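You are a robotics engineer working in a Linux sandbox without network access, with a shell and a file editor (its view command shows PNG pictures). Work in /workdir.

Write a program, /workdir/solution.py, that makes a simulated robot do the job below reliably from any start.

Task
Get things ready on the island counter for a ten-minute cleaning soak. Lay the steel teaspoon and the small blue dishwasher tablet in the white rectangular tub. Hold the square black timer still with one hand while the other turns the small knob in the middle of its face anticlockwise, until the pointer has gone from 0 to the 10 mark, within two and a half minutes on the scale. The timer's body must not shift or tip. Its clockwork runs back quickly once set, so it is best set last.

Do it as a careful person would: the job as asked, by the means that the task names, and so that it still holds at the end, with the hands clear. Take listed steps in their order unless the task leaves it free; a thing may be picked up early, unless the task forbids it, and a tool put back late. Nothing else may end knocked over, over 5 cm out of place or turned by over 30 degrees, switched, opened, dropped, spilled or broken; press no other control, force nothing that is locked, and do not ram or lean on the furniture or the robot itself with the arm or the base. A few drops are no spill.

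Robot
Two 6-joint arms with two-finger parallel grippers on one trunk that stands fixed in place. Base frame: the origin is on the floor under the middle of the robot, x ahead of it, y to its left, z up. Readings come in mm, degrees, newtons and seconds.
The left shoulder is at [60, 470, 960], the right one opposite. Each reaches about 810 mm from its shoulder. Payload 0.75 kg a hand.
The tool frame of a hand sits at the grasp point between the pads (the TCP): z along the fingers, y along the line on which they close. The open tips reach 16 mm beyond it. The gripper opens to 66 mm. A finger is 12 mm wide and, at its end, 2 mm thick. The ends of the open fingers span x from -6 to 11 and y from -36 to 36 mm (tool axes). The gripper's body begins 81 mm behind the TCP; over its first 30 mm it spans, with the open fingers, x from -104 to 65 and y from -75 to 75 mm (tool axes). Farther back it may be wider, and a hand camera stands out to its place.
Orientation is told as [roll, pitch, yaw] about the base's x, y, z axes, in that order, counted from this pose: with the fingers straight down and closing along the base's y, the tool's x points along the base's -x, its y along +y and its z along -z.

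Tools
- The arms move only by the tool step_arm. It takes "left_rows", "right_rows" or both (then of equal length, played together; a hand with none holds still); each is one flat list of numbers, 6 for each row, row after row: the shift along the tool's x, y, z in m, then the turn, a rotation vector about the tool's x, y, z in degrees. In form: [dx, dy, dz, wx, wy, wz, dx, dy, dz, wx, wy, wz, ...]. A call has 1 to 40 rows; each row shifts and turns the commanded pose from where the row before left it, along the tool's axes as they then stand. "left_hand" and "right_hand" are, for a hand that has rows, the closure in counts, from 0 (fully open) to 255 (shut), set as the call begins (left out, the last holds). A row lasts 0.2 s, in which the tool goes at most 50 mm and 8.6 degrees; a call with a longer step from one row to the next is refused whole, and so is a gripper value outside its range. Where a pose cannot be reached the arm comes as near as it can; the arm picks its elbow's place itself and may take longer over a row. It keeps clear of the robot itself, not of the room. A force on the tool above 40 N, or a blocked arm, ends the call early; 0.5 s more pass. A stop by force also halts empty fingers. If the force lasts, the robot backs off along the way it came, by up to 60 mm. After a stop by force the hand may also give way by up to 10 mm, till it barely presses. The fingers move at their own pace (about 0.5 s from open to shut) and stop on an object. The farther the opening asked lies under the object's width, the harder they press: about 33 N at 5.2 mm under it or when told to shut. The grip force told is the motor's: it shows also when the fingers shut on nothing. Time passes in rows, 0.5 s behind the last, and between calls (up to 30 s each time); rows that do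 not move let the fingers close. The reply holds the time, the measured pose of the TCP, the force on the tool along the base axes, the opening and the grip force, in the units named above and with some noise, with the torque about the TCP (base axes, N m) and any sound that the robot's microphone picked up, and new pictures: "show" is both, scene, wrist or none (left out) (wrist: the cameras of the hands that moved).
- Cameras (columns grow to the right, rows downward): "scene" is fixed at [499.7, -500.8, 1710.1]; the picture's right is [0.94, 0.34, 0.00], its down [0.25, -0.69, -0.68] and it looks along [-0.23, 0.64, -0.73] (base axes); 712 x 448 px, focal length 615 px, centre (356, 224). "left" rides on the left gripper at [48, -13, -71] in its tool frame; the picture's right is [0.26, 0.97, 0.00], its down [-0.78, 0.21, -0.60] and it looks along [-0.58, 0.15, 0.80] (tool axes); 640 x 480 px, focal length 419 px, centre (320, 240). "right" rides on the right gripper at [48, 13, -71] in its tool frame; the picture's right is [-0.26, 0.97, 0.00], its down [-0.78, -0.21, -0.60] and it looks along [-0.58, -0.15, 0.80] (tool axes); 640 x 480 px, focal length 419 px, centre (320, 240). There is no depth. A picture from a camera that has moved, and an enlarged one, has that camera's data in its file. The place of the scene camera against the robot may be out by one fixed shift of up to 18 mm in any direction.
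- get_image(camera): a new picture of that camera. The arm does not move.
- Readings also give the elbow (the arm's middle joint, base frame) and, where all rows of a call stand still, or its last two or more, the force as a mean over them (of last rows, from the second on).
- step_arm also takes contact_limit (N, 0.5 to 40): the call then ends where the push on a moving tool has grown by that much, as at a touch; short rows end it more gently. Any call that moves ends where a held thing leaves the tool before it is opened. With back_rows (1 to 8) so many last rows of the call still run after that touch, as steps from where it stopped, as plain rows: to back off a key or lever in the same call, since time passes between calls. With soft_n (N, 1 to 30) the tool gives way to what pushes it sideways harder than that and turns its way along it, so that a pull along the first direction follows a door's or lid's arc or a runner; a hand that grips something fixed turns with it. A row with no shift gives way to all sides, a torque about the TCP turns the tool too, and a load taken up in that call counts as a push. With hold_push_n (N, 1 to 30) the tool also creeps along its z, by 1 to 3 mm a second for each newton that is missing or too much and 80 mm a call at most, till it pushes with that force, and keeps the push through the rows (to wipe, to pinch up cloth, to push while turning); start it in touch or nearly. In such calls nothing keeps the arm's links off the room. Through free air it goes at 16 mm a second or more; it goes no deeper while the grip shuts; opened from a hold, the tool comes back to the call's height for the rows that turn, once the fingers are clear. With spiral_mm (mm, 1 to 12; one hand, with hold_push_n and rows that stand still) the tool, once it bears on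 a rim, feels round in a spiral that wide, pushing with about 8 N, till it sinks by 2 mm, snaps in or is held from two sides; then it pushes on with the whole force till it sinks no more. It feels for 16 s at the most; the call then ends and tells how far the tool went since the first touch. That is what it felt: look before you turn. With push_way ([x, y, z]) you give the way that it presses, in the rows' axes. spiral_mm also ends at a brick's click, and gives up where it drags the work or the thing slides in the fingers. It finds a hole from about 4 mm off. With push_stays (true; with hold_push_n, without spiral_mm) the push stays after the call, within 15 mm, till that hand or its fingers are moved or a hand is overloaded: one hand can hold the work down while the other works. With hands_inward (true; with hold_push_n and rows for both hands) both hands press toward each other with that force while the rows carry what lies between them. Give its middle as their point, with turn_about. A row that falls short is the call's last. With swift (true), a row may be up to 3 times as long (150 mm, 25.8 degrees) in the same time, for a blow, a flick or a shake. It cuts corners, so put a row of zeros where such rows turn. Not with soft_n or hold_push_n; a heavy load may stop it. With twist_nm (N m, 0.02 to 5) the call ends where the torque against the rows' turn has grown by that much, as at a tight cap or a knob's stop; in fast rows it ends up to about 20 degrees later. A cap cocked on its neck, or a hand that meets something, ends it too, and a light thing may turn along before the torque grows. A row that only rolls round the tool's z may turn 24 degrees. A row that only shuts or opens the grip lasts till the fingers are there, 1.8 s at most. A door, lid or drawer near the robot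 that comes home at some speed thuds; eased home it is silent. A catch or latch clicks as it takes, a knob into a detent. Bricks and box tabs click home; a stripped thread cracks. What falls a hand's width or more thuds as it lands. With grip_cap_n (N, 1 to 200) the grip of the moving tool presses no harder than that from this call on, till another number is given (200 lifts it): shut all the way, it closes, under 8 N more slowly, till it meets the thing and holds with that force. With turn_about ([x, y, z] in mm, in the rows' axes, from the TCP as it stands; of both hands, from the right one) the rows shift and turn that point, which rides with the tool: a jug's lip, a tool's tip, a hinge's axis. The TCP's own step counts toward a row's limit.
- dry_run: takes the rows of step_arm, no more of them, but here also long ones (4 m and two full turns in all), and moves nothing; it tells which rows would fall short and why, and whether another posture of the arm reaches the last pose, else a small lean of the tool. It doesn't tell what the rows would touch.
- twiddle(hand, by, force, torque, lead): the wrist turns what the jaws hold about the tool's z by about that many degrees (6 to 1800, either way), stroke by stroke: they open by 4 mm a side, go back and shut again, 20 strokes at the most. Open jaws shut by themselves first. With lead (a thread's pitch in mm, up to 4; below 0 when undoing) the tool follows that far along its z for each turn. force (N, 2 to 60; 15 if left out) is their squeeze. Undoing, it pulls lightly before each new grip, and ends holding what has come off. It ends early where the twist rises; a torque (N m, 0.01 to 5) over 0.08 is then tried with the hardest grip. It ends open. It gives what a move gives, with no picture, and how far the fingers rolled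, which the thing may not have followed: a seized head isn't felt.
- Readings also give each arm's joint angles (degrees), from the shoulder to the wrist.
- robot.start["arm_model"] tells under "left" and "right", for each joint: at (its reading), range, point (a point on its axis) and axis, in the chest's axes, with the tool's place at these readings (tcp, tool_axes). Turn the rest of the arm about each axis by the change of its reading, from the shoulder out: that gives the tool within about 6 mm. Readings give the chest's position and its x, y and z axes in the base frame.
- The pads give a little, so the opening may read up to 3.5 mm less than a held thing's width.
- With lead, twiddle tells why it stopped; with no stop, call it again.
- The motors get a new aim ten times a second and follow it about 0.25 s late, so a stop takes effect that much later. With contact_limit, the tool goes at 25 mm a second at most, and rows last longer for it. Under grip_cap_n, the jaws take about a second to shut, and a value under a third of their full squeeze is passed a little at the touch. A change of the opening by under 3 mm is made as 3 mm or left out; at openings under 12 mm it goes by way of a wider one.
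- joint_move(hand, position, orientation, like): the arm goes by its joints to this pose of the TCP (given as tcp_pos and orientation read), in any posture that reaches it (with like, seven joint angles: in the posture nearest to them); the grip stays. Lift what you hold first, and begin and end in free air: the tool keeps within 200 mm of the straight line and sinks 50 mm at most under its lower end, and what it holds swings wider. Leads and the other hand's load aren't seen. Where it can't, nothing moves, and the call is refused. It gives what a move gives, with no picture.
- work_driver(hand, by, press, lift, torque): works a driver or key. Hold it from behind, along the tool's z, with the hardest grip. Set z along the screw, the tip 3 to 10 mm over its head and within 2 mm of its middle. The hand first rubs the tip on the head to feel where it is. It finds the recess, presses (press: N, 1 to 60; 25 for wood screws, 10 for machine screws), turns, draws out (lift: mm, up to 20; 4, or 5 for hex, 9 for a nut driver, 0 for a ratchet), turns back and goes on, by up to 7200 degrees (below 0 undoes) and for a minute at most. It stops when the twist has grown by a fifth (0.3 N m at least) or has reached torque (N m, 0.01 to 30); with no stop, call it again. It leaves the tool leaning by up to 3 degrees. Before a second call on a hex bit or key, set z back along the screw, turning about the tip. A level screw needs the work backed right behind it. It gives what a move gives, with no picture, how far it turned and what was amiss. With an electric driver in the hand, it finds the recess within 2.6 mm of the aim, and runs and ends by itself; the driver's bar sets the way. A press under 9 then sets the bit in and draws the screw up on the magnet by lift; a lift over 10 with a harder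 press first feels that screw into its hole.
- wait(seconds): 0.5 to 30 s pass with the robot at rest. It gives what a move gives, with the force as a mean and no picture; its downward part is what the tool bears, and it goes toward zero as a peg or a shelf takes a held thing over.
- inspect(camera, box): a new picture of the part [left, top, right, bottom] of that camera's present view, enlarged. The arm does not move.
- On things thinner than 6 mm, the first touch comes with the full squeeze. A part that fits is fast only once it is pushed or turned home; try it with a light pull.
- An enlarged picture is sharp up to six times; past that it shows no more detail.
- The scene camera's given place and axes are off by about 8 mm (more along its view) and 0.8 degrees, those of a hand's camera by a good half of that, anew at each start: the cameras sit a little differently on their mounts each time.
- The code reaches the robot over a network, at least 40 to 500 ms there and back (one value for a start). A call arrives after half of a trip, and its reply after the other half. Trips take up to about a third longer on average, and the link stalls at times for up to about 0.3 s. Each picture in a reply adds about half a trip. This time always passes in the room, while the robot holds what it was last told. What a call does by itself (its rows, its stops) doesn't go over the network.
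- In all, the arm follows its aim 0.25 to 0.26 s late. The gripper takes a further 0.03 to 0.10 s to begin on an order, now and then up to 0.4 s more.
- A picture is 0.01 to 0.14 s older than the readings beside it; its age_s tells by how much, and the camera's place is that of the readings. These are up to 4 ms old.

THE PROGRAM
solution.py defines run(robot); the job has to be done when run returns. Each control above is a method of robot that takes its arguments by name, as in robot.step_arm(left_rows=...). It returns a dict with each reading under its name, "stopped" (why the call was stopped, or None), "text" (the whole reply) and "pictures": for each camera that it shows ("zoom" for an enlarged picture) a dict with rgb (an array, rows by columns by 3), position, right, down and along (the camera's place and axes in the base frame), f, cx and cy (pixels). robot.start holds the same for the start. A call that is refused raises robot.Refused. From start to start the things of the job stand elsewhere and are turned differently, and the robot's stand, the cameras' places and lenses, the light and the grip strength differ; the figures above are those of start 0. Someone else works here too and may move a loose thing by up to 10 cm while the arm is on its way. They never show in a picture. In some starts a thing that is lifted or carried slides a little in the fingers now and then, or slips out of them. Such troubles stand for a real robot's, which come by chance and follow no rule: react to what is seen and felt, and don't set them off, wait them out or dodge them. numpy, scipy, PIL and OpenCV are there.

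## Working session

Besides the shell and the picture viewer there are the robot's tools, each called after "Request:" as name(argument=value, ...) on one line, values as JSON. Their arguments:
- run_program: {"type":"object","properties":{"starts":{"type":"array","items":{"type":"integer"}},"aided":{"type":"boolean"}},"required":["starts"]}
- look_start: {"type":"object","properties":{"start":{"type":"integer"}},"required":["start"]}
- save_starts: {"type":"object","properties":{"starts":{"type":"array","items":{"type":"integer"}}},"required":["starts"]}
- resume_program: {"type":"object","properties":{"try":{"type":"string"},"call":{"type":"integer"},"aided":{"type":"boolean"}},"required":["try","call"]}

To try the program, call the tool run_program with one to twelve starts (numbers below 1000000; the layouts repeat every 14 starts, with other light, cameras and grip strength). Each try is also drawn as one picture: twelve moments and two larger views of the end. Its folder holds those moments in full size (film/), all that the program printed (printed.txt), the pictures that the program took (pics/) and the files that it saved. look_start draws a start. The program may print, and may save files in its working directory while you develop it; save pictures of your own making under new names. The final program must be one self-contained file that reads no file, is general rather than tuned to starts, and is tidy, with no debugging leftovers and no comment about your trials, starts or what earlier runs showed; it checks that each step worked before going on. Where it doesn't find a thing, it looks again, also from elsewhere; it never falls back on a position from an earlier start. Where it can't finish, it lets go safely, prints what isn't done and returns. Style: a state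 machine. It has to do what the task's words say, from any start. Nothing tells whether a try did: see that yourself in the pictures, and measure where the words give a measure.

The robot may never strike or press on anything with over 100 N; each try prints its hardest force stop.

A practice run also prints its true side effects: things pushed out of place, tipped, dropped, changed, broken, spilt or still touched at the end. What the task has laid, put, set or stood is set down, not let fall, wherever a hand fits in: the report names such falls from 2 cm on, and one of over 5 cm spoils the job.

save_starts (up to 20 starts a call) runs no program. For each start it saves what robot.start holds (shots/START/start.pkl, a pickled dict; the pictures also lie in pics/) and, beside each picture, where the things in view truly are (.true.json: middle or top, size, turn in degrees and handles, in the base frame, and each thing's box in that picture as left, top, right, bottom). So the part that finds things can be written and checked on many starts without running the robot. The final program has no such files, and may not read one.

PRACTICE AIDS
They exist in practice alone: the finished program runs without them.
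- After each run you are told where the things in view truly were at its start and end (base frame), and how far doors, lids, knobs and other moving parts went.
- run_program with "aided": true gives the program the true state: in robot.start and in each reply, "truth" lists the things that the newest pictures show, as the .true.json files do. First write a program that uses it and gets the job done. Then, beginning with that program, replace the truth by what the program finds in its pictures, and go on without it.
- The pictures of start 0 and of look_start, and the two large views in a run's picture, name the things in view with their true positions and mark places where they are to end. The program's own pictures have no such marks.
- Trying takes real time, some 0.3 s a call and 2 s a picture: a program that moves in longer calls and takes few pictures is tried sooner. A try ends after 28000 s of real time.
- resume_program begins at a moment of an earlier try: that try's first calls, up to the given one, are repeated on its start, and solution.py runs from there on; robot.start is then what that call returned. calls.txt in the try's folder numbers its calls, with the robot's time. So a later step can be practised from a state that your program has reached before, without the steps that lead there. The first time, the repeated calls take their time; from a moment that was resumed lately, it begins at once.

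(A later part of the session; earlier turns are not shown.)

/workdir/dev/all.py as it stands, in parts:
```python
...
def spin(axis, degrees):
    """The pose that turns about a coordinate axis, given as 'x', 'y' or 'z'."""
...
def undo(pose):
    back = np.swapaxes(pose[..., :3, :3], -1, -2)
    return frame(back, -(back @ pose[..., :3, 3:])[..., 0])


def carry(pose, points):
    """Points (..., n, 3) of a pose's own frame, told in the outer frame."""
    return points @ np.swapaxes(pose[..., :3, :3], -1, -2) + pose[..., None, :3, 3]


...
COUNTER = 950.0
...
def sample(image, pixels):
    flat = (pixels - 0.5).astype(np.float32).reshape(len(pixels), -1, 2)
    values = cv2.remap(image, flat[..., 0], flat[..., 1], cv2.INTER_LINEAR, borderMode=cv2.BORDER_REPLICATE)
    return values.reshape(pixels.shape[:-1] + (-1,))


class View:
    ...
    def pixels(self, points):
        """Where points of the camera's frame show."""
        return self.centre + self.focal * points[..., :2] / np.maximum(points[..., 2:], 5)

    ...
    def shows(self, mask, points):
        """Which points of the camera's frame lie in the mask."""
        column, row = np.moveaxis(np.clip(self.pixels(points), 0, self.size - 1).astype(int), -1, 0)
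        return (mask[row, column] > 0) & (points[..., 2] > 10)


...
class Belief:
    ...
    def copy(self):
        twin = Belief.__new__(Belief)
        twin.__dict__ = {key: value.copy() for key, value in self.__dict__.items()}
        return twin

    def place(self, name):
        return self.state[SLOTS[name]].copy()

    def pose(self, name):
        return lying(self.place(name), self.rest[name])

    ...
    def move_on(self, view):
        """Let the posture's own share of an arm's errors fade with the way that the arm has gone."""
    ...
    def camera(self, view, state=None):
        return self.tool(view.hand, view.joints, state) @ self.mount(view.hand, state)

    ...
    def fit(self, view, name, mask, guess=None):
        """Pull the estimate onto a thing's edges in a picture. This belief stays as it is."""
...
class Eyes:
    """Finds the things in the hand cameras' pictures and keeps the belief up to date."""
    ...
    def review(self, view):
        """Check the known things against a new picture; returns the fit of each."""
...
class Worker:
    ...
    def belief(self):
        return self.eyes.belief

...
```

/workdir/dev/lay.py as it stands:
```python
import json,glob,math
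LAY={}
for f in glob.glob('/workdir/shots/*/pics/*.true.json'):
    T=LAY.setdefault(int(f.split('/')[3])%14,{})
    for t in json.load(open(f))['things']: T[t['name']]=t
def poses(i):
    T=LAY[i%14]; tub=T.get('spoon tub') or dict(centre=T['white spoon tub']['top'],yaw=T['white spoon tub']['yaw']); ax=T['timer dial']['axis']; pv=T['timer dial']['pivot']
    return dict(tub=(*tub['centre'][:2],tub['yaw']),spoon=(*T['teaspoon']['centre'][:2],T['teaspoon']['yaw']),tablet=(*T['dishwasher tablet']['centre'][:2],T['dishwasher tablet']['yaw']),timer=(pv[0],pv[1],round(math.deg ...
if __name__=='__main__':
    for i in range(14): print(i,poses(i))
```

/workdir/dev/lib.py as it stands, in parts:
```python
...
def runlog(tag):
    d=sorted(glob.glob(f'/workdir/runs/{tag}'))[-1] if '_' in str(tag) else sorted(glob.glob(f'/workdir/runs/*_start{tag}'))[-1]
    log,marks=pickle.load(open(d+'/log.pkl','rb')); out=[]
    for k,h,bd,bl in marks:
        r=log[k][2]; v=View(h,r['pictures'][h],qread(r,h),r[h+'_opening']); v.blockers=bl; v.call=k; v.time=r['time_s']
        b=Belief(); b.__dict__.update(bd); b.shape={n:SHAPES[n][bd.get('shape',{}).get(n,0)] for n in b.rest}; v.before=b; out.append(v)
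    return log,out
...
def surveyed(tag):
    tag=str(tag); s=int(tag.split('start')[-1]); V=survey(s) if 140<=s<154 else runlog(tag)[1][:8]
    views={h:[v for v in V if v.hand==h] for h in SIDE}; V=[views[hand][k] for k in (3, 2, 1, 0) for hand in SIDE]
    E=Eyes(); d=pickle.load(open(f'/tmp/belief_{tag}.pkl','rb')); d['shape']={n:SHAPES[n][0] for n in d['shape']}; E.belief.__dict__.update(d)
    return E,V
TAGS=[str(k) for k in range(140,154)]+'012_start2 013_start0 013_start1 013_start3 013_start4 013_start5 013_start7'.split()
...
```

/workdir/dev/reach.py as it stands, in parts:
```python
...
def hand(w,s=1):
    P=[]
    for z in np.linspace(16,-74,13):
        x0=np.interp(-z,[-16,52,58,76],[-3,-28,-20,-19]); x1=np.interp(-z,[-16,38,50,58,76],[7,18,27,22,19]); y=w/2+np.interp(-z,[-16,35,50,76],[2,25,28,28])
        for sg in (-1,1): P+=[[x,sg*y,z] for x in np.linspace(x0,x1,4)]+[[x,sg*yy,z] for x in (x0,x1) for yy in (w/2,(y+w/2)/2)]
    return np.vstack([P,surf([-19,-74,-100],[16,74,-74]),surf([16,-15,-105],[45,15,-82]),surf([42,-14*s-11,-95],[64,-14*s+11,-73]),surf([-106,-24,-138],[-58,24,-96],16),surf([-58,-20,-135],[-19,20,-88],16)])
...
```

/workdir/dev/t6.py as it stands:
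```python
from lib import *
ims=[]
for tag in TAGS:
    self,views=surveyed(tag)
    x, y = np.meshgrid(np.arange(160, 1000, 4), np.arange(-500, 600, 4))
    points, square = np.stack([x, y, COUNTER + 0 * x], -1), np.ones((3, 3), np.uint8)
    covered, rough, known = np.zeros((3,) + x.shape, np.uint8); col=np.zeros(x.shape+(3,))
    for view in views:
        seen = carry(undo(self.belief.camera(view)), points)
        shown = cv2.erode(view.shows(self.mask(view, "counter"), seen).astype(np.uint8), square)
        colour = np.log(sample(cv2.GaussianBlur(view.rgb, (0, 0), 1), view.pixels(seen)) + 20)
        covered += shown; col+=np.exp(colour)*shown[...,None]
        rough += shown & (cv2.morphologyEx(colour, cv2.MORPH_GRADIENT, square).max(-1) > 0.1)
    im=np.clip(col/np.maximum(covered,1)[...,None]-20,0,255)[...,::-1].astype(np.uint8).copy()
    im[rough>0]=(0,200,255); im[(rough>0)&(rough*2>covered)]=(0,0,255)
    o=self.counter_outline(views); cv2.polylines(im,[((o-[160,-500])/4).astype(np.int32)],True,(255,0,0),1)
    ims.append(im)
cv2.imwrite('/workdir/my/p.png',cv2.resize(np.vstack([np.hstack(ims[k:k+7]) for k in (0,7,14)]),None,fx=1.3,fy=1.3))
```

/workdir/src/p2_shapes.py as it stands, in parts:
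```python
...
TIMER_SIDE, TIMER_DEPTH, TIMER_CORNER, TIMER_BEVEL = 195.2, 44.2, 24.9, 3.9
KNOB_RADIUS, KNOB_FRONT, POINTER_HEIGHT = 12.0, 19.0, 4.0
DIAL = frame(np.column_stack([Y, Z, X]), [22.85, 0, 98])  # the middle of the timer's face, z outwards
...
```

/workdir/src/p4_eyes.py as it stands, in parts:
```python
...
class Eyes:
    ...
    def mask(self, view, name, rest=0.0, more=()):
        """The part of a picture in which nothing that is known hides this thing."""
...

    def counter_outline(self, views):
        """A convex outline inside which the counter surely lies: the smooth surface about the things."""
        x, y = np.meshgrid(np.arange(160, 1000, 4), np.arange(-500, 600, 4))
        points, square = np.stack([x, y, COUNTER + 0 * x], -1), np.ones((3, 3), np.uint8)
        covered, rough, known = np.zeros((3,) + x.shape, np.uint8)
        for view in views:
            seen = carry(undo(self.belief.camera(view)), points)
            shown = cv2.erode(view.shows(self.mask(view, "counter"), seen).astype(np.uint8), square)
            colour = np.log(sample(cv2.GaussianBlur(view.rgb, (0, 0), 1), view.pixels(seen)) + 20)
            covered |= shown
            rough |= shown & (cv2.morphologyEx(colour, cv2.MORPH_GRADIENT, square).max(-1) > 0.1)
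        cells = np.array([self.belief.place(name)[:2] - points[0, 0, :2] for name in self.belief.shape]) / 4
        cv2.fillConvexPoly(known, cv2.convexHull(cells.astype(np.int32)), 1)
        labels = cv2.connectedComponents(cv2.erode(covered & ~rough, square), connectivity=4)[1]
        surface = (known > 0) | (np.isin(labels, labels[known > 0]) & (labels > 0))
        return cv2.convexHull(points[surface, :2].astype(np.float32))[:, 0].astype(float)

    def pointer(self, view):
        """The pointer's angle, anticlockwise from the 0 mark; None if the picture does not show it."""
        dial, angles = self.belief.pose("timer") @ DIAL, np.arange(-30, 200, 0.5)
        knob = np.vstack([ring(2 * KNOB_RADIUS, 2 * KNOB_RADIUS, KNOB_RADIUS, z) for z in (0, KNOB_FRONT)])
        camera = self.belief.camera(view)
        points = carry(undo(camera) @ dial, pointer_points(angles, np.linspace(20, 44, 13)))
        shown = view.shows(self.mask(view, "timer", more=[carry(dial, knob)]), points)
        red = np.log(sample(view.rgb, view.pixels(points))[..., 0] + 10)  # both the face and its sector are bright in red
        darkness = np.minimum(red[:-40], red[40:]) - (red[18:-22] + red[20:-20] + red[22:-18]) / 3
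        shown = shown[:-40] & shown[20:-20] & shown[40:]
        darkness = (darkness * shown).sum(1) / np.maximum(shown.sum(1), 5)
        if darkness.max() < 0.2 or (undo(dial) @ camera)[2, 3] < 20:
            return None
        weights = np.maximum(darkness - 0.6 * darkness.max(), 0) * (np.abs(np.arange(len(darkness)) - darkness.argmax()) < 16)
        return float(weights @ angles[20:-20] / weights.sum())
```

View /workdir/my/p.png

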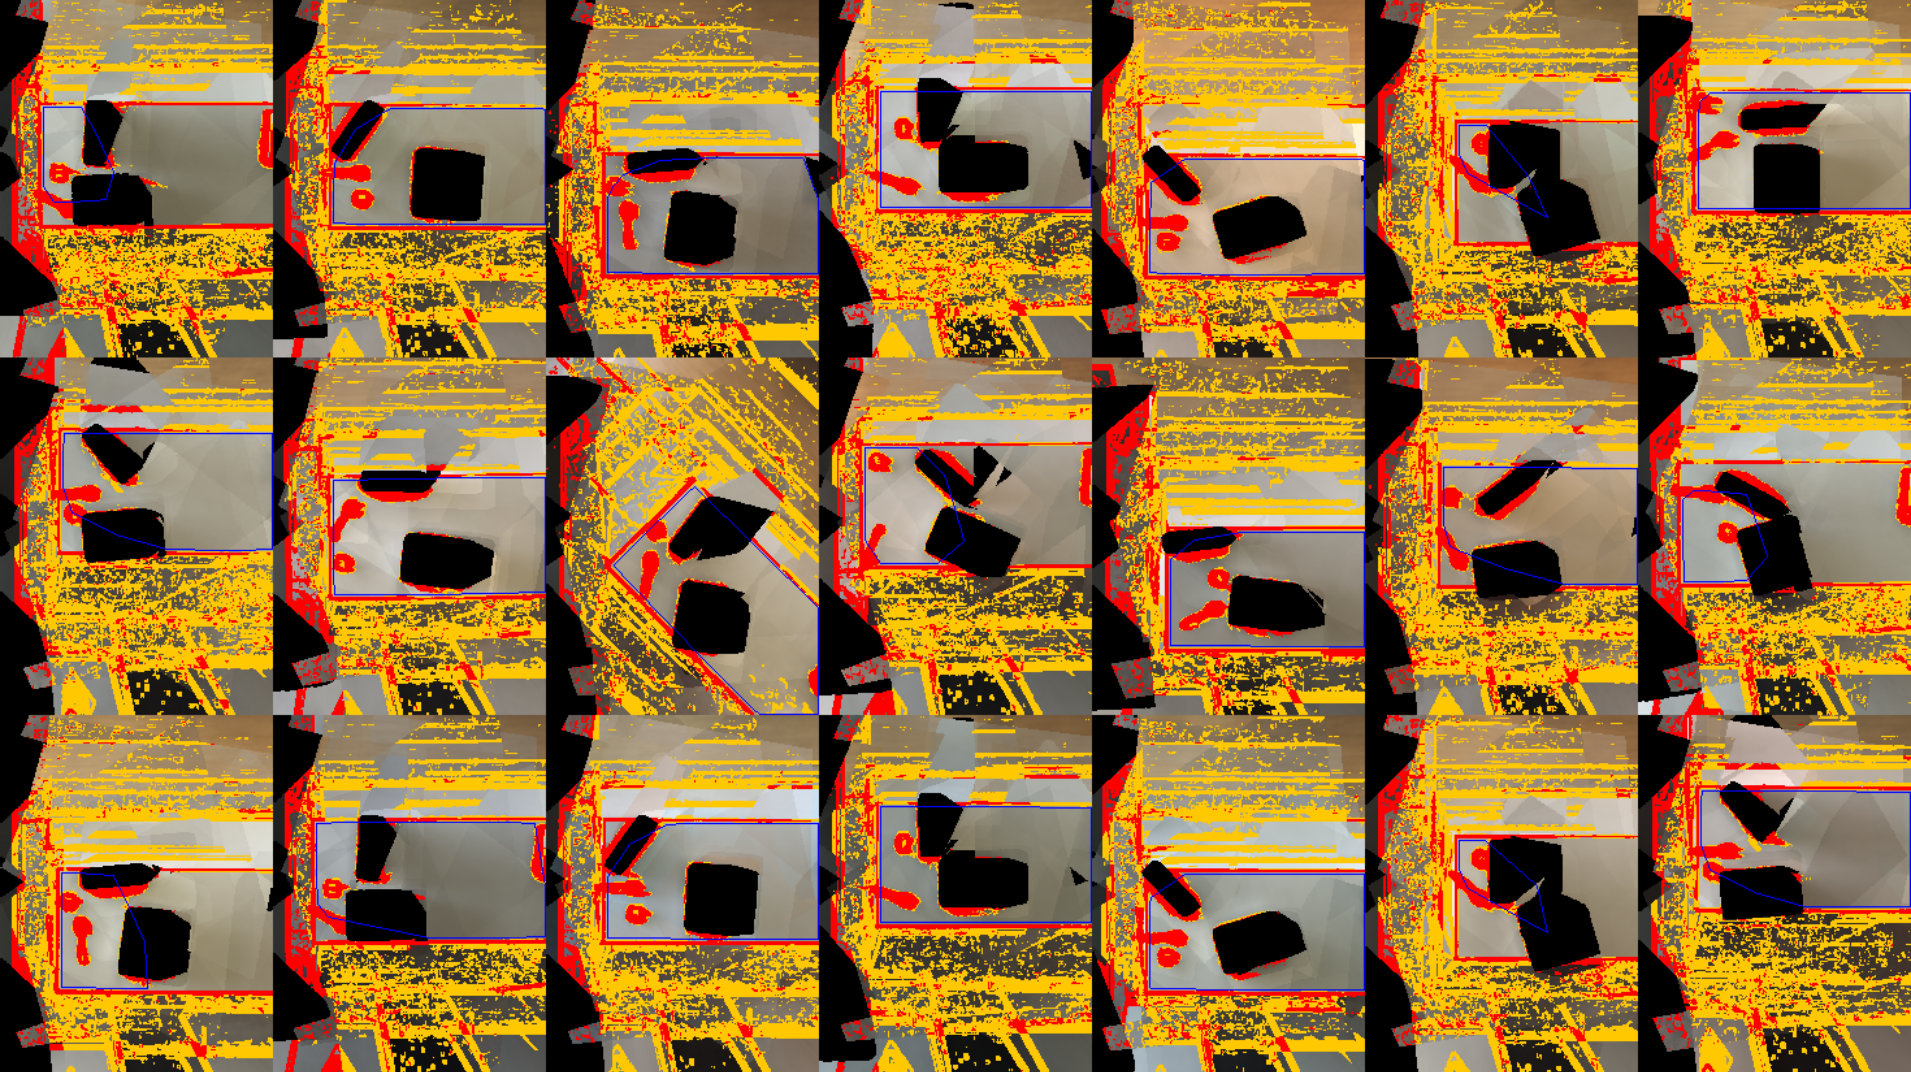

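```bash
cd /workdir && python - <<'E'
s=open('src/p4_eyes.py').read()
a=s.index("    def counter_outline(self, views):")
b=s.index("    def pointer(")
s=s[:a]+'''    def counter_edges(self, views):
        """The rectangle about the things in which the counter is smooth, as rows (outward normal, distance)."""
        x, y = np.meshgrid(np.arange(160, 1000, 4), np.arange(-500, 600, 4))
        points, square = np.stack([x, y, COUNTER + 0 * x], -1), np.ones((3, 3), np.uint8)
        covered, rough = np.zeros((2,) + x.shape, np.uint8)
        for view in views:
            seen = carry(undo(self.belief.camera(view)), points)
            shown = cv2.erode(view.shows(self.mask(view, "counter"), seen).astype(np.uint8), square)
            colour = np.log(sample(cv2.GaussianBlur(view.rgb, (0, 0), 1), view.pixels(seen)) + 20)
            covered |= shown
            rough |= shown & (cv2.morphologyEx(colour, cv2.MORPH_GRADIENT, square).max(-1) > 0.1)
        cells, rough = points[covered > 0, :2], rough[covered > 0]
        places = np.array([self.belief.place(name)[:2] for name in self.belief.shape])

        def side(angle):
            way, across = spin("z", angle)[:2, :2].T
            start = (places @ way).max()
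            beyond = cells @ way - start
            band = (beyond > 0) & (beyond < 240) & (np.abs((cells - places.mean(0)) @ across) < 200)
            bins = (beyond[band] // 4).astype(int)
            share = np.bincount(bins, rough[band], 60) / (np.bincount(bins, minlength=60) + 5)
            return (share[1:] - share[:-1]).max(), [*way, start + 4 * np.argmax(np.r_[share, 1] > 0.5)]

        rectangles = [[side(angle + 90 * k) for k in range(4)] for angle in range(90)]
        return np.array([row for _, row in max(rectangles, key=lambda sides: sum(rise for rise, _ in sides))])

'''+s[b:]
open('src/p4_eyes.py','w').write(s)
s=open('dev/t6.py').read()
s=s.replace("o=self.counter_outline(views);","t=time.time(); e=self.counter_edges(views); print(tag,round(time.time()-t,2),round(np.degrees(np.arctan2(e[0,1],e[0,0]))),e[:,2]); o=np.array([e[k,:2]*e[k,2]+e[k-1,:2]*e[k-1,2] for k in range(4)]);")
open('dev/t6.py','w').write(s)
E
cd dev; export OMP_NUM_THREADS=1 OPENBLAS_NUM_THREADS=1;  PARTS='p[1-4]*' python t6.py
```

```text
140 0.26 0 [ 485.9  121.3 -291.   179.2]
141 0.25 0 [ 905.2  194.2 -341.6  172.5]
142 0.25 0 [ 848.2  340.7 -340.2   21.3]
143 0.23 0 [ 872.5   55.  -340.4  225.7]
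144 0.24 0 [ 888.   347.4 -334.    19.8]
145 0.24 0 [ 963.7  241.9 -445.9   61.3]
146 0.23 0 [ 829.3  144.  -339.6  184.6]
147 0.24 0 [ 759.    94.1 -347.8  273.3]
148 0.24 89 [ 240.9 -338.9  123.9  898.2]
149 0.23 45 [ 901.  -151.1 -352.9  517.4]
150 0.24 0 [ 846.1  139.6 -292.7  181.2]
151 0.24 0 [ 928.   293.8 -394.9  -29.6]
152 0.25 0 [ 839.1  150.9 -393.2   94. ]
153 0.23 89 [ 199.2 -292.2   82.8  797.9]
012_start2 0.25 0 [ 847.4  341.9 -343.8   20.8]
013_start0 0.25 0 [ 487.7  122.9 -288.3  174.6]
013_start1 0.25 0 [ 906.5  189.  -343.   173.2]
013_start3 0.25 0 [ 873.3   54.7 -340.9  225.7]
013_start4 0.26 0 [ 886.8  347.7 -329.5   19.9]
013_start5 0.25 0 [ 963.8  242.  -446.2   61. ]
013_start7 0.26 0 [ 758.    89.9 -347.   272.9]
```

View /workdir/my/p.png

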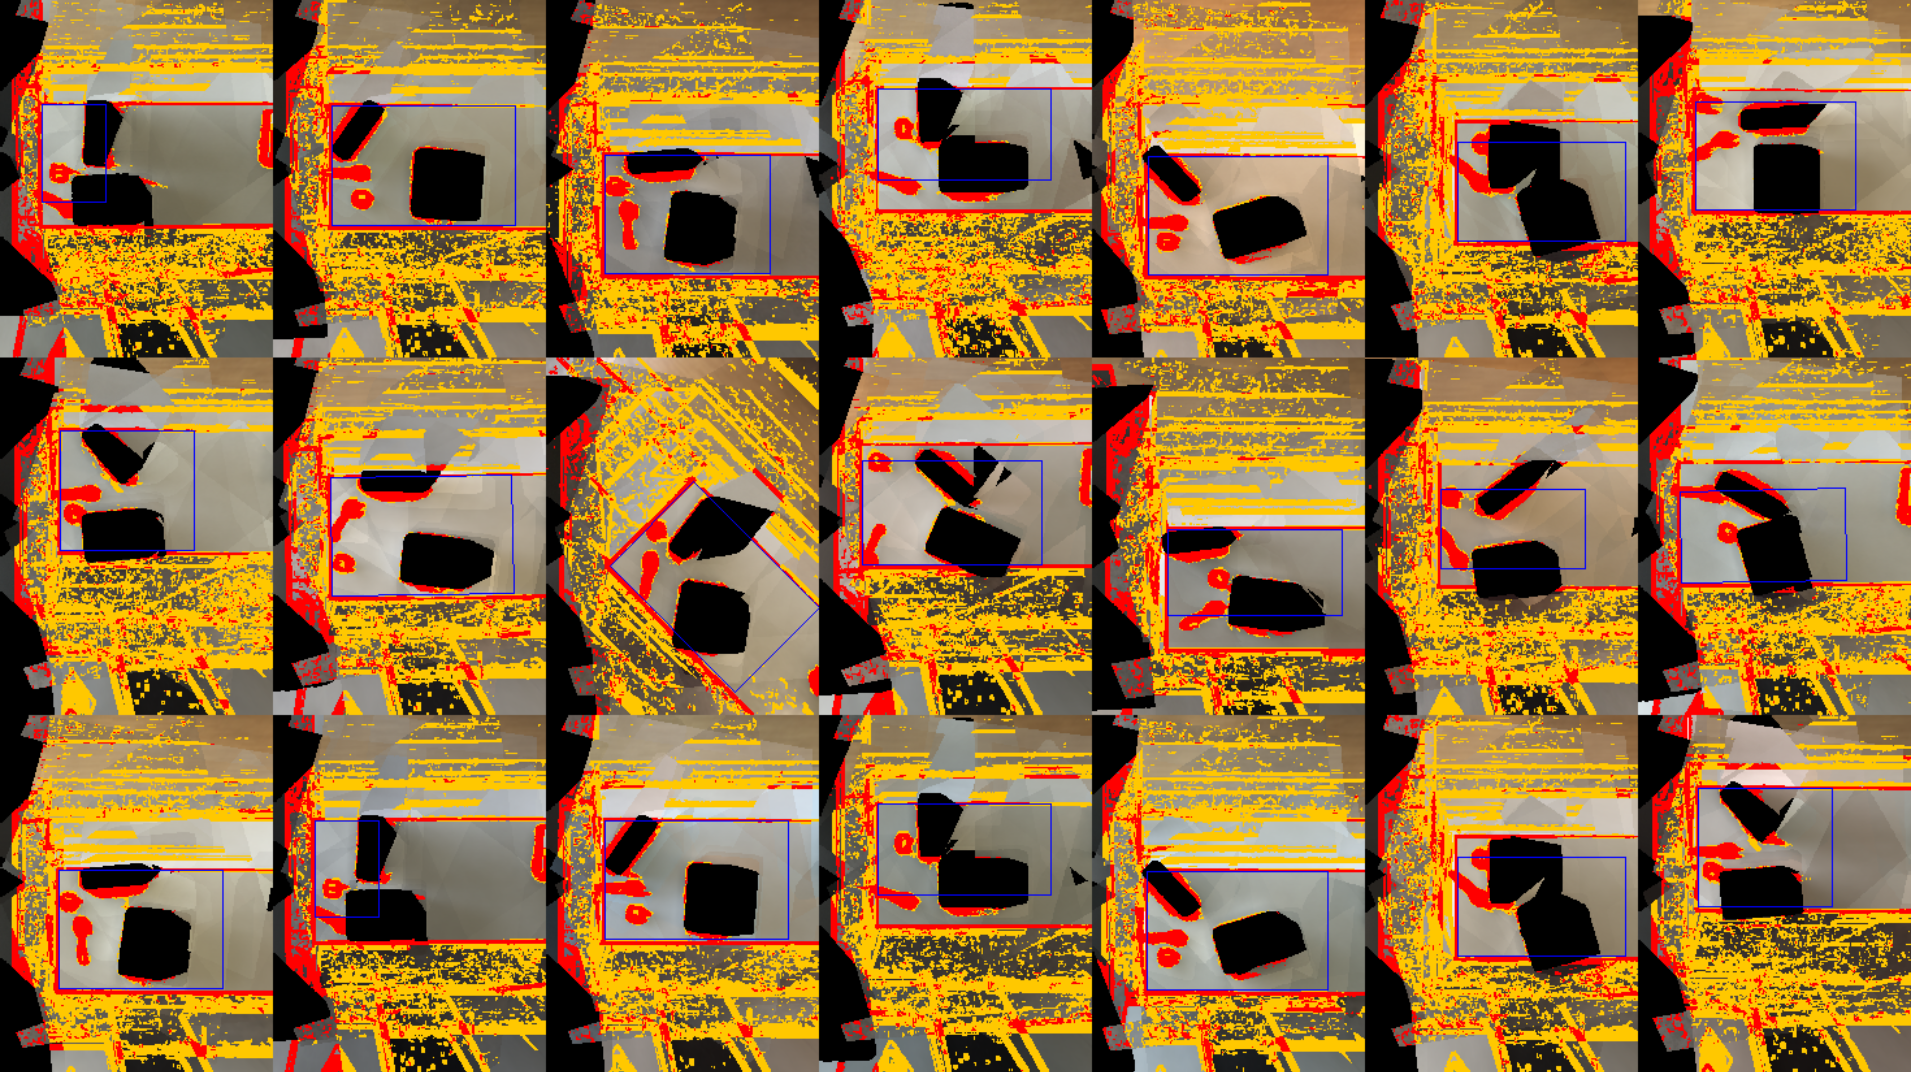

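```bash
cd /workdir && python - <<'E'
s=open('src/p4_eyes.py').read()
s=s.replace('''        cells, rough = points[covered > 0, :2], rough[covered > 0]
        places =''','''        cells, rough = points[covered > 0], rough[covered > 0]
        bare = np.all([shape.gap(carry(undo(self.belief.pose(name)), cells)) > 22
                       for name, shape in self.belief.shape.items()], 0)
        cells, rough = cells[bare, :2], rough[bare]
        places =''').replace("@ across) < 200)","@ across) < 150)").replace("np.r_[share, 1] > 0.5","np.r_[share, 1] > 0.6")
open('src/p4_eyes.py','w').write(s)
E
cd dev; export OMP_NUM_THREADS=1 OPENBLAS_NUM_THREADS=1;  PARTS='p[1-4]*' python t6.py
```

```text
140 0.26 2 [ 729.7  177.8 -287.1  190.9]
141 0.25 0 [ 905.2  194.2 -337.6  172.5]
142 0.27 0 [ 848.2  340.7 -340.2   21.3]
143 0.24 0 [ 872.5  143.  -340.4  225.7]
144 0.25 1 [ 891.4  336.7 -333.1   26.8]
145 0.24 0 [ 963.7  241.9 -441.9  121.3]
146 0.26 0 [ 829.3  144.  -339.6  220.6]
147 0.25 0 [ 759.    94.1 -347.8  273.3]
148 0.25 0 [ 900.5  234.3 -337.2  129.1]
149 0.24 45 [ 901.  -151.1 -352.9  517.4]
150 0.24 0 [ 846.1  139.6 -292.7  229.2]
151 0.26 0 [ 928.   389.8 -394.9  -29.6]
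152 0.25 0 [ 839.1  198.9 -393.2  170. ]
153 0.25 89 [ 199.2 -292.2  166.8  797.9]
012_start2 0.25 0 [ 847.4  341.9 -343.8   20.8]
013_start0 0.25 0 [ 727.7  194.9 -288.3  174.6]
013_start1 0.26 0 [ 906.5  189.  -343.   173.2]
013_start3 0.25 0 [ 873.3  142.7 -340.9  225.7]
013_start4 0.26 0 [ 886.8  347.7 -329.5   19.9]
013_start5 0.25 0 [ 963.8  242.  -442.2  121. ]
013_start7 0.25 0 [ 758.    89.9 -347.   272.9]
```

```bash
cd /workdir/dev; export OMP_NUM_THREADS=1 OPENBLAS_NUM_THREADS=1; cat > t6.py <<'E'
from lib import *
import lib
data=[]
for tag in TAGS:
    E,V=surveyed(tag)
    for v in V:
        E.belief.move_on(v); f=E.belief.fit(v,'timer',E.mask(v,'timer'))
        if f.good: data.append((f.belief,v))
E=Eyes()
for h in (2,4,5,6,7,8,9,10,12):
    lib.POINTER_HEIGHT=h; out=[]
    for b,v in data:
        E.belief=b; a=E.pointer(v)
        if a is not None: out.append(a)
    out=np.array(out); print(h,len(out),out.mean().round(2),out.std().round(2),np.abs(out).max().round(1))
E
PARTS='p[1-4]*' python t6.py
```

```text
2 76 0.13 0.93 4.1
4 69 0.78 2.99 9.2
5 63 1.03 4.42 13.6
6 59 6.69 31.29 179.1
7 54 10.08 39.15 179.0
8 46 11.31 40.44 178.9
9 39 14.25 46.6 178.8
10 36 15.3 45.35 178.5
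12 35 50.83 70.26 178.2
```

```bash
cd /workdir/dev; export OMP_NUM_THREADS=1 OPENBLAS_NUM_THREADS=1; sed -i 's/for h in (2,4,5,6,7,8,9,10,12)/for h in (0,0.5,1,1.25,1.5,1.75,2)/' t6.py; PARTS='p[1-4]*' python t6.py
```

```text
0 75 -0.23 4.7 11.5
0.5 75 -0.12 3.55 8.6
1 76 -0.14 2.74 9.3
1.25 76 -0.07 2.25 7.7
1.5 75 0.0 1.76 5.8
1.75 75 0.07 1.3 4.5
2 76 0.13 0.93 4.1
```

```bash
cd /workdir/dev; export OMP_NUM_THREADS=1 OPENBLAS_NUM_THREADS=1; sed -i 's/for h in (0,0.5,1,1.25,1.5,1.75,2)/for h in (2.1,2.25,2.4,2.55,2.7,3)/' t6.py; PARTS='p[1-4]*' python t6.py; sed -i 's/POINTER_HEIGHT = 12.0, 19.0, 4.0/POINTER_HEIGHT = 12.0, 19.0, 2.4/' ../src/p2_shapes.py; grep -n POINTER_HEIGHT ../src/p2_shapes.py; cat t4.py; cat t5.py | head -40; cat ../runs/012_start2/printed.txt
```

```text
2.1 75 0.19 0.76 3.7
2.25 75 0.26 0.63 3.3
2.4 74 0.31 0.61 3.3
2.55 74 0.35 0.7 3.0
2.7 73 0.35 0.84 2.5
3 71 0.44 1.3 3.6
10:KNOB_RADIUS, KNOB_FRONT, POINTER_HEIGHT = 12.0, 19.0, 2.4
from lib import *
from multiprocessing import Pool
PARK=np.array([10,-5,45,0,100,0.])
def belief(i):
    b=Belief()
    for n,p in truth(i).items(): b.assume(n,p)
    return b
def planner(b,h,balls=None,seed=0):
    o=OTHER[h]
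    if balls is None: balls=arm_cloud(o,PARK,forward(o,PARK),hand_cloud(o,66))
    return Planner(b,h,balls,np.random.default_rng(seed))
def desc(P,p):
    o=f'{p.hand[0]} {p.cost:.1f} {p.choice}'
    for leg in p.legs:
        q=P.belief.joints(p.hand,leg.poses); room,apart=P.gaps(q,leg.poses,hand_cloud(p.hand,leg.opening),leg.ignored)
        o+=f' |el {q[:,2].min():.0f} q5 {q[:,4].min():.0f}-{q[:,4].max():.0f} gap {room.min():.1f} {apart.min():.0f}'
    return o
def timer(i):
    b=belief(i); b.rest.pop('spoon'); b.rest.pop('tablet'); out=[]; t=time.time()
    for h in SIDE:
        for sweep in (68,34):
            P=planner(b,h); k=P.best(turning(sweep),rounds=25); Q=planner(b,OTHER[h],P.swept(k)); g=Q.best(holding(),rounds=25)
            if k.cost<300: out.append(f'  {sweep} turn {desc(P,k)}   hold {desc(Q,g)}')
            if k.cost<10: break
    return f'{i} {time.time()-t:.1f}s\n'+'\n'.join(out)
def small(i):
    b=belief(i); out=[]; t=time.time()
    for n in ('spoon','tablet'):
        P=planner(b,'left'); p=P.best(transferring(n,in_tub),size=100,rounds=120); out.append(f'  {n} {desc(P,p)}')
        t1=time.time(); q=[b.joints('left',l.poses[0]) for l in p.legs]
        r=[P.route(PARK,q[0],hand_cloud('left',66)),P.route(q[0],q[1],hand_cloud('left',20),[n],True)]
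        out[-1]+=f' {[x is not None for x in r]} {time.time()-t1:.1f}'
        b.rest.pop(n)
    return f'{i} {time.time()-t:.1f}s\n'+'\n'.join(out)
if __name__=='__main__':
  with Pool(2) as p:
    for o in p.imap(globals()[sys.argv[1]],[int(a) for a in sys.argv[2:]] or range(14)): print(o)
from lib import *
s=sys.argv[1]
log,V=runlog(s); V=V[:8]; E=Eyes()
views={h:[v for v in V if v.hand==h] for h in SIDE}
for h in SIDE: E.calibrate_mount(views[h])
V=[views[hand][k] for k in (3, 2, 1, 0) for hand in SIDE]
print(E.belief.state[18:24],E.belief.state[42:48])
print(E.discover(V,'tub'),E.belief.place('tub'))
ims=[]
for v in V:
    E.belief.move_on(v); f=E.follow(v,'tub',50); print(v.hand,f[1:],f.good,E.belief.place('tub'),E.belief.state[SLOTS[v.hand]][:9]); ims.append(probes(v,f.belief,'tub'))
for n in ('timer','tablet','spoon'):
    print(n,E.locate(V,n),E.belief.place(n),E.belief.state[:9],E.belief.state[24:33])
    for v,im in zip(V,ims): probes(v,E.belief,n,im)
sheet(ims)
   0.0 s  unfold
   5.7 s  take_stock
  58.8 s  choose
  58.8 s  plan_transfer
0.5544957726422298 [  1.9   2.4  22.1  -1.3  -0.    0.2   0.2  -0.1 145.4  -2.   -0.9   0.    0.1   7.1]
  58.8 s  approach
{'spoon'} [-0.5  1.7  0.2]
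  78.1 s  pick
miss [ 1.2  0.8 -0.3]
miss [ 1.2  0.8 -0.3]
grip 5.6
lifted 5.6
  87.1 s  carry_over
set() [0. 0. 0.] 5.6
  91.7 s  lay
miss [-0.3 -0.8  2.9]
  98.3 s  inspect
{'tub'}
in tub True [607.9 209.  301.9]
 110.6 s  choose
 110.6 s  plan_transfer
0.7368541362327723 [   2.     0.2   24.6    0.3   -0.    -0.3    0.5   -0.7 -141.9    0.1    3.1    0.     0.2    4.5]
 110.6 s  approach
{'tablet'} [-1.2  0.  -0.2]
 119.8 s  pick
miss [ 0.6  1.2 -3. ]
miss [-0.8  0.8  1. ]
grip 25.5
lifted 25.5
 129.7 s  carry_over
{'tub'} [0.  0.8 0. ] 25.5
 135.8 s  lay
miss [ 0.2 -0.1  3.3]
 142.4 s  inspect
{'tub', 'spoon'}
in tub True [634.1 240.6  16.7]
 145.5 s  choose
 145.5 s  plan_timer
3.670676394673604 right [4.4 0. ] [81.4 -7.2 -0.   1.6  0. ] 1
 145.5 s  hold_timer
{'timer', 'tub'} [-0.8  0.2  0.1]
{'timer'} [ 0.4  0.1 -0. ]
miss [ 0.7  1.4 -1.4]
True [0.1 0.3 0.1]
grip 44.8
 172.9 s  turn_knob
{'timer'} [ 0.3 -0.1 -0. ]
miss [ 0.4 -1.2 -0.2]
True [-0.5  0.8  0.2]
grip 23.5
miss [-1.1  1.2  0.9] [-0.1 -0.3  0.4] 23.5
 190.0 s  let_go
cpu 26 calls 72
```

```bash
cd /workdir/dev; export OMP_NUM_THREADS=1 OPENBLAS_NUM_THREADS=1; cat > t6.py <<'E'
from lib import *
for tag in TAGS[14:]:
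    log,V=runlog(tag); print(tag)
    for v in V[8:]:
        E=Eyes(); E.belief=v.before.copy(); t=time.time(); f=E.review(v)
        print('  ',v.call,v.hand[0],round(v.opening),' '.join(f'{n}:{x.hits}/{x.probes}{"*"*x.good}' for n,x in f.items() if x.probes>5),None if 'timer' not in E.belief.shape else E.pointer(v),round(time.time()-t,1))
E
PARTS='p[1-4]*' python t6.py
```

```text
012_start2
   24 l 66 tablet:0/54 None 0.1
   30 l 6 tub:31/31* None 0.0
   36 l 66 tub:110/110* None 0.0
   38 l 66 timer:15/15 spoon:12/69 None 0.1
   45 l 26 tub:56/56* None 0.0
   50 l 66 tub:99/99* None 0.0
   52 l 66 timer:42/42* tub:111/112* None 0.0
   54 r 66 timer:87/94* -0.40517746332324145 0.0
   60 r 66 timer:86/93* -0.43901039807838116 0.0
   68 r 46 timer:93/93* 57.672090926373826 0.0
   71 r 46 timer:96/96* 54.00536186262441 0.0
013_start0
   25 l 66 tub:19/19 tablet:0/56 spoon:2/27 None 0.2
   31 l 5 tub:31/33* None 0.0
   37 l 66 timer:0/11 tub:76/76* None 0.0
   40 l 66 spoon:3/66 None 0.1
   47 l 26 timer:0/7 tub:58/59* spoon:6/22 None 0.1
   52 l 66 timer:12/13 tub:93/102* spoon:4/40 None 0.2
   54 l 66 timer:37/38* None 0.0
   56 r 66 timer:3/31 None 0.1
013_start1
   25 l 66 timer:0/6 tablet:1/56 spoon:0/16 None 0.1
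   32 l 7 tub:27/27* None 0.0
   38 l 66 tub:106/120* None 0.1
   40 l 66 timer:136/184* spoon:2/72 -1.5798999701336562 0.1
013_start3
   25 l 66 timer:14/19 tub:23/23 tablet:1/56 None 0.2
   31 l 5 tub:22/22 None 0.1
   37 l 66 tub:99/126* None 0.0
   39 l 66 timer:46/46* tub:24/26 None 0.1
   41 r 66 timer:99/114* 0.1663359544600256 0.0
   45 r 66 timer:95/99* -0.0009404978955991414 0.0
   53 r 46 timer:67/72* 47.646741247813836 0.0
   56 r 46 timer:77/88* 42.63446041904657 0.0
013_start4
   24 l 66 tub:255/259* tablet:0/56 spoon:4/72 None 0.2
   30 l 6 tub:38/40* None 0.0
   35 l 66 tub:84/87* None 0.0
   38 l 66 spoon:2/69 None 0.1
   45 l 26 tub:26/26* None 0.0
   50 l 66 tub:61/74* None 0.0
   52 l 66 timer:45/48* None 0.1
   54 r 66 timer:14/16 None 0.0
   61 r 66 timer:0/10 None 0.0
013_start5
   24 l 66 timer:67/70* tub:98/98* tablet:0/41 None 0.1
   35 l 6 tub:35/36* None 0.0
   40 l 66 tub:142/158* None 0.1
   43 r 66 timer:67/71* tub:27/84 None 0.1
   45 l 66 timer:35/36* None 0.1
   48 l 66 timer:19/30 None 0.1
013_start7
   24 l 66 tub:167/201* tablet:2/56 spoon:6/42 None 0.1
   35 l 6 tub:51/51* None 0.0
   40 l 66 tub:69/72* None 0.0
   42 l 66 timer:189/217* tub:77/78* spoon:4/51 1.103139355605882 0.1
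   49 l 36 timer:68/73* tub:33/36* None 0.0
   54 l 66 tub:88/89* spoon:0/8 None 0.0
```

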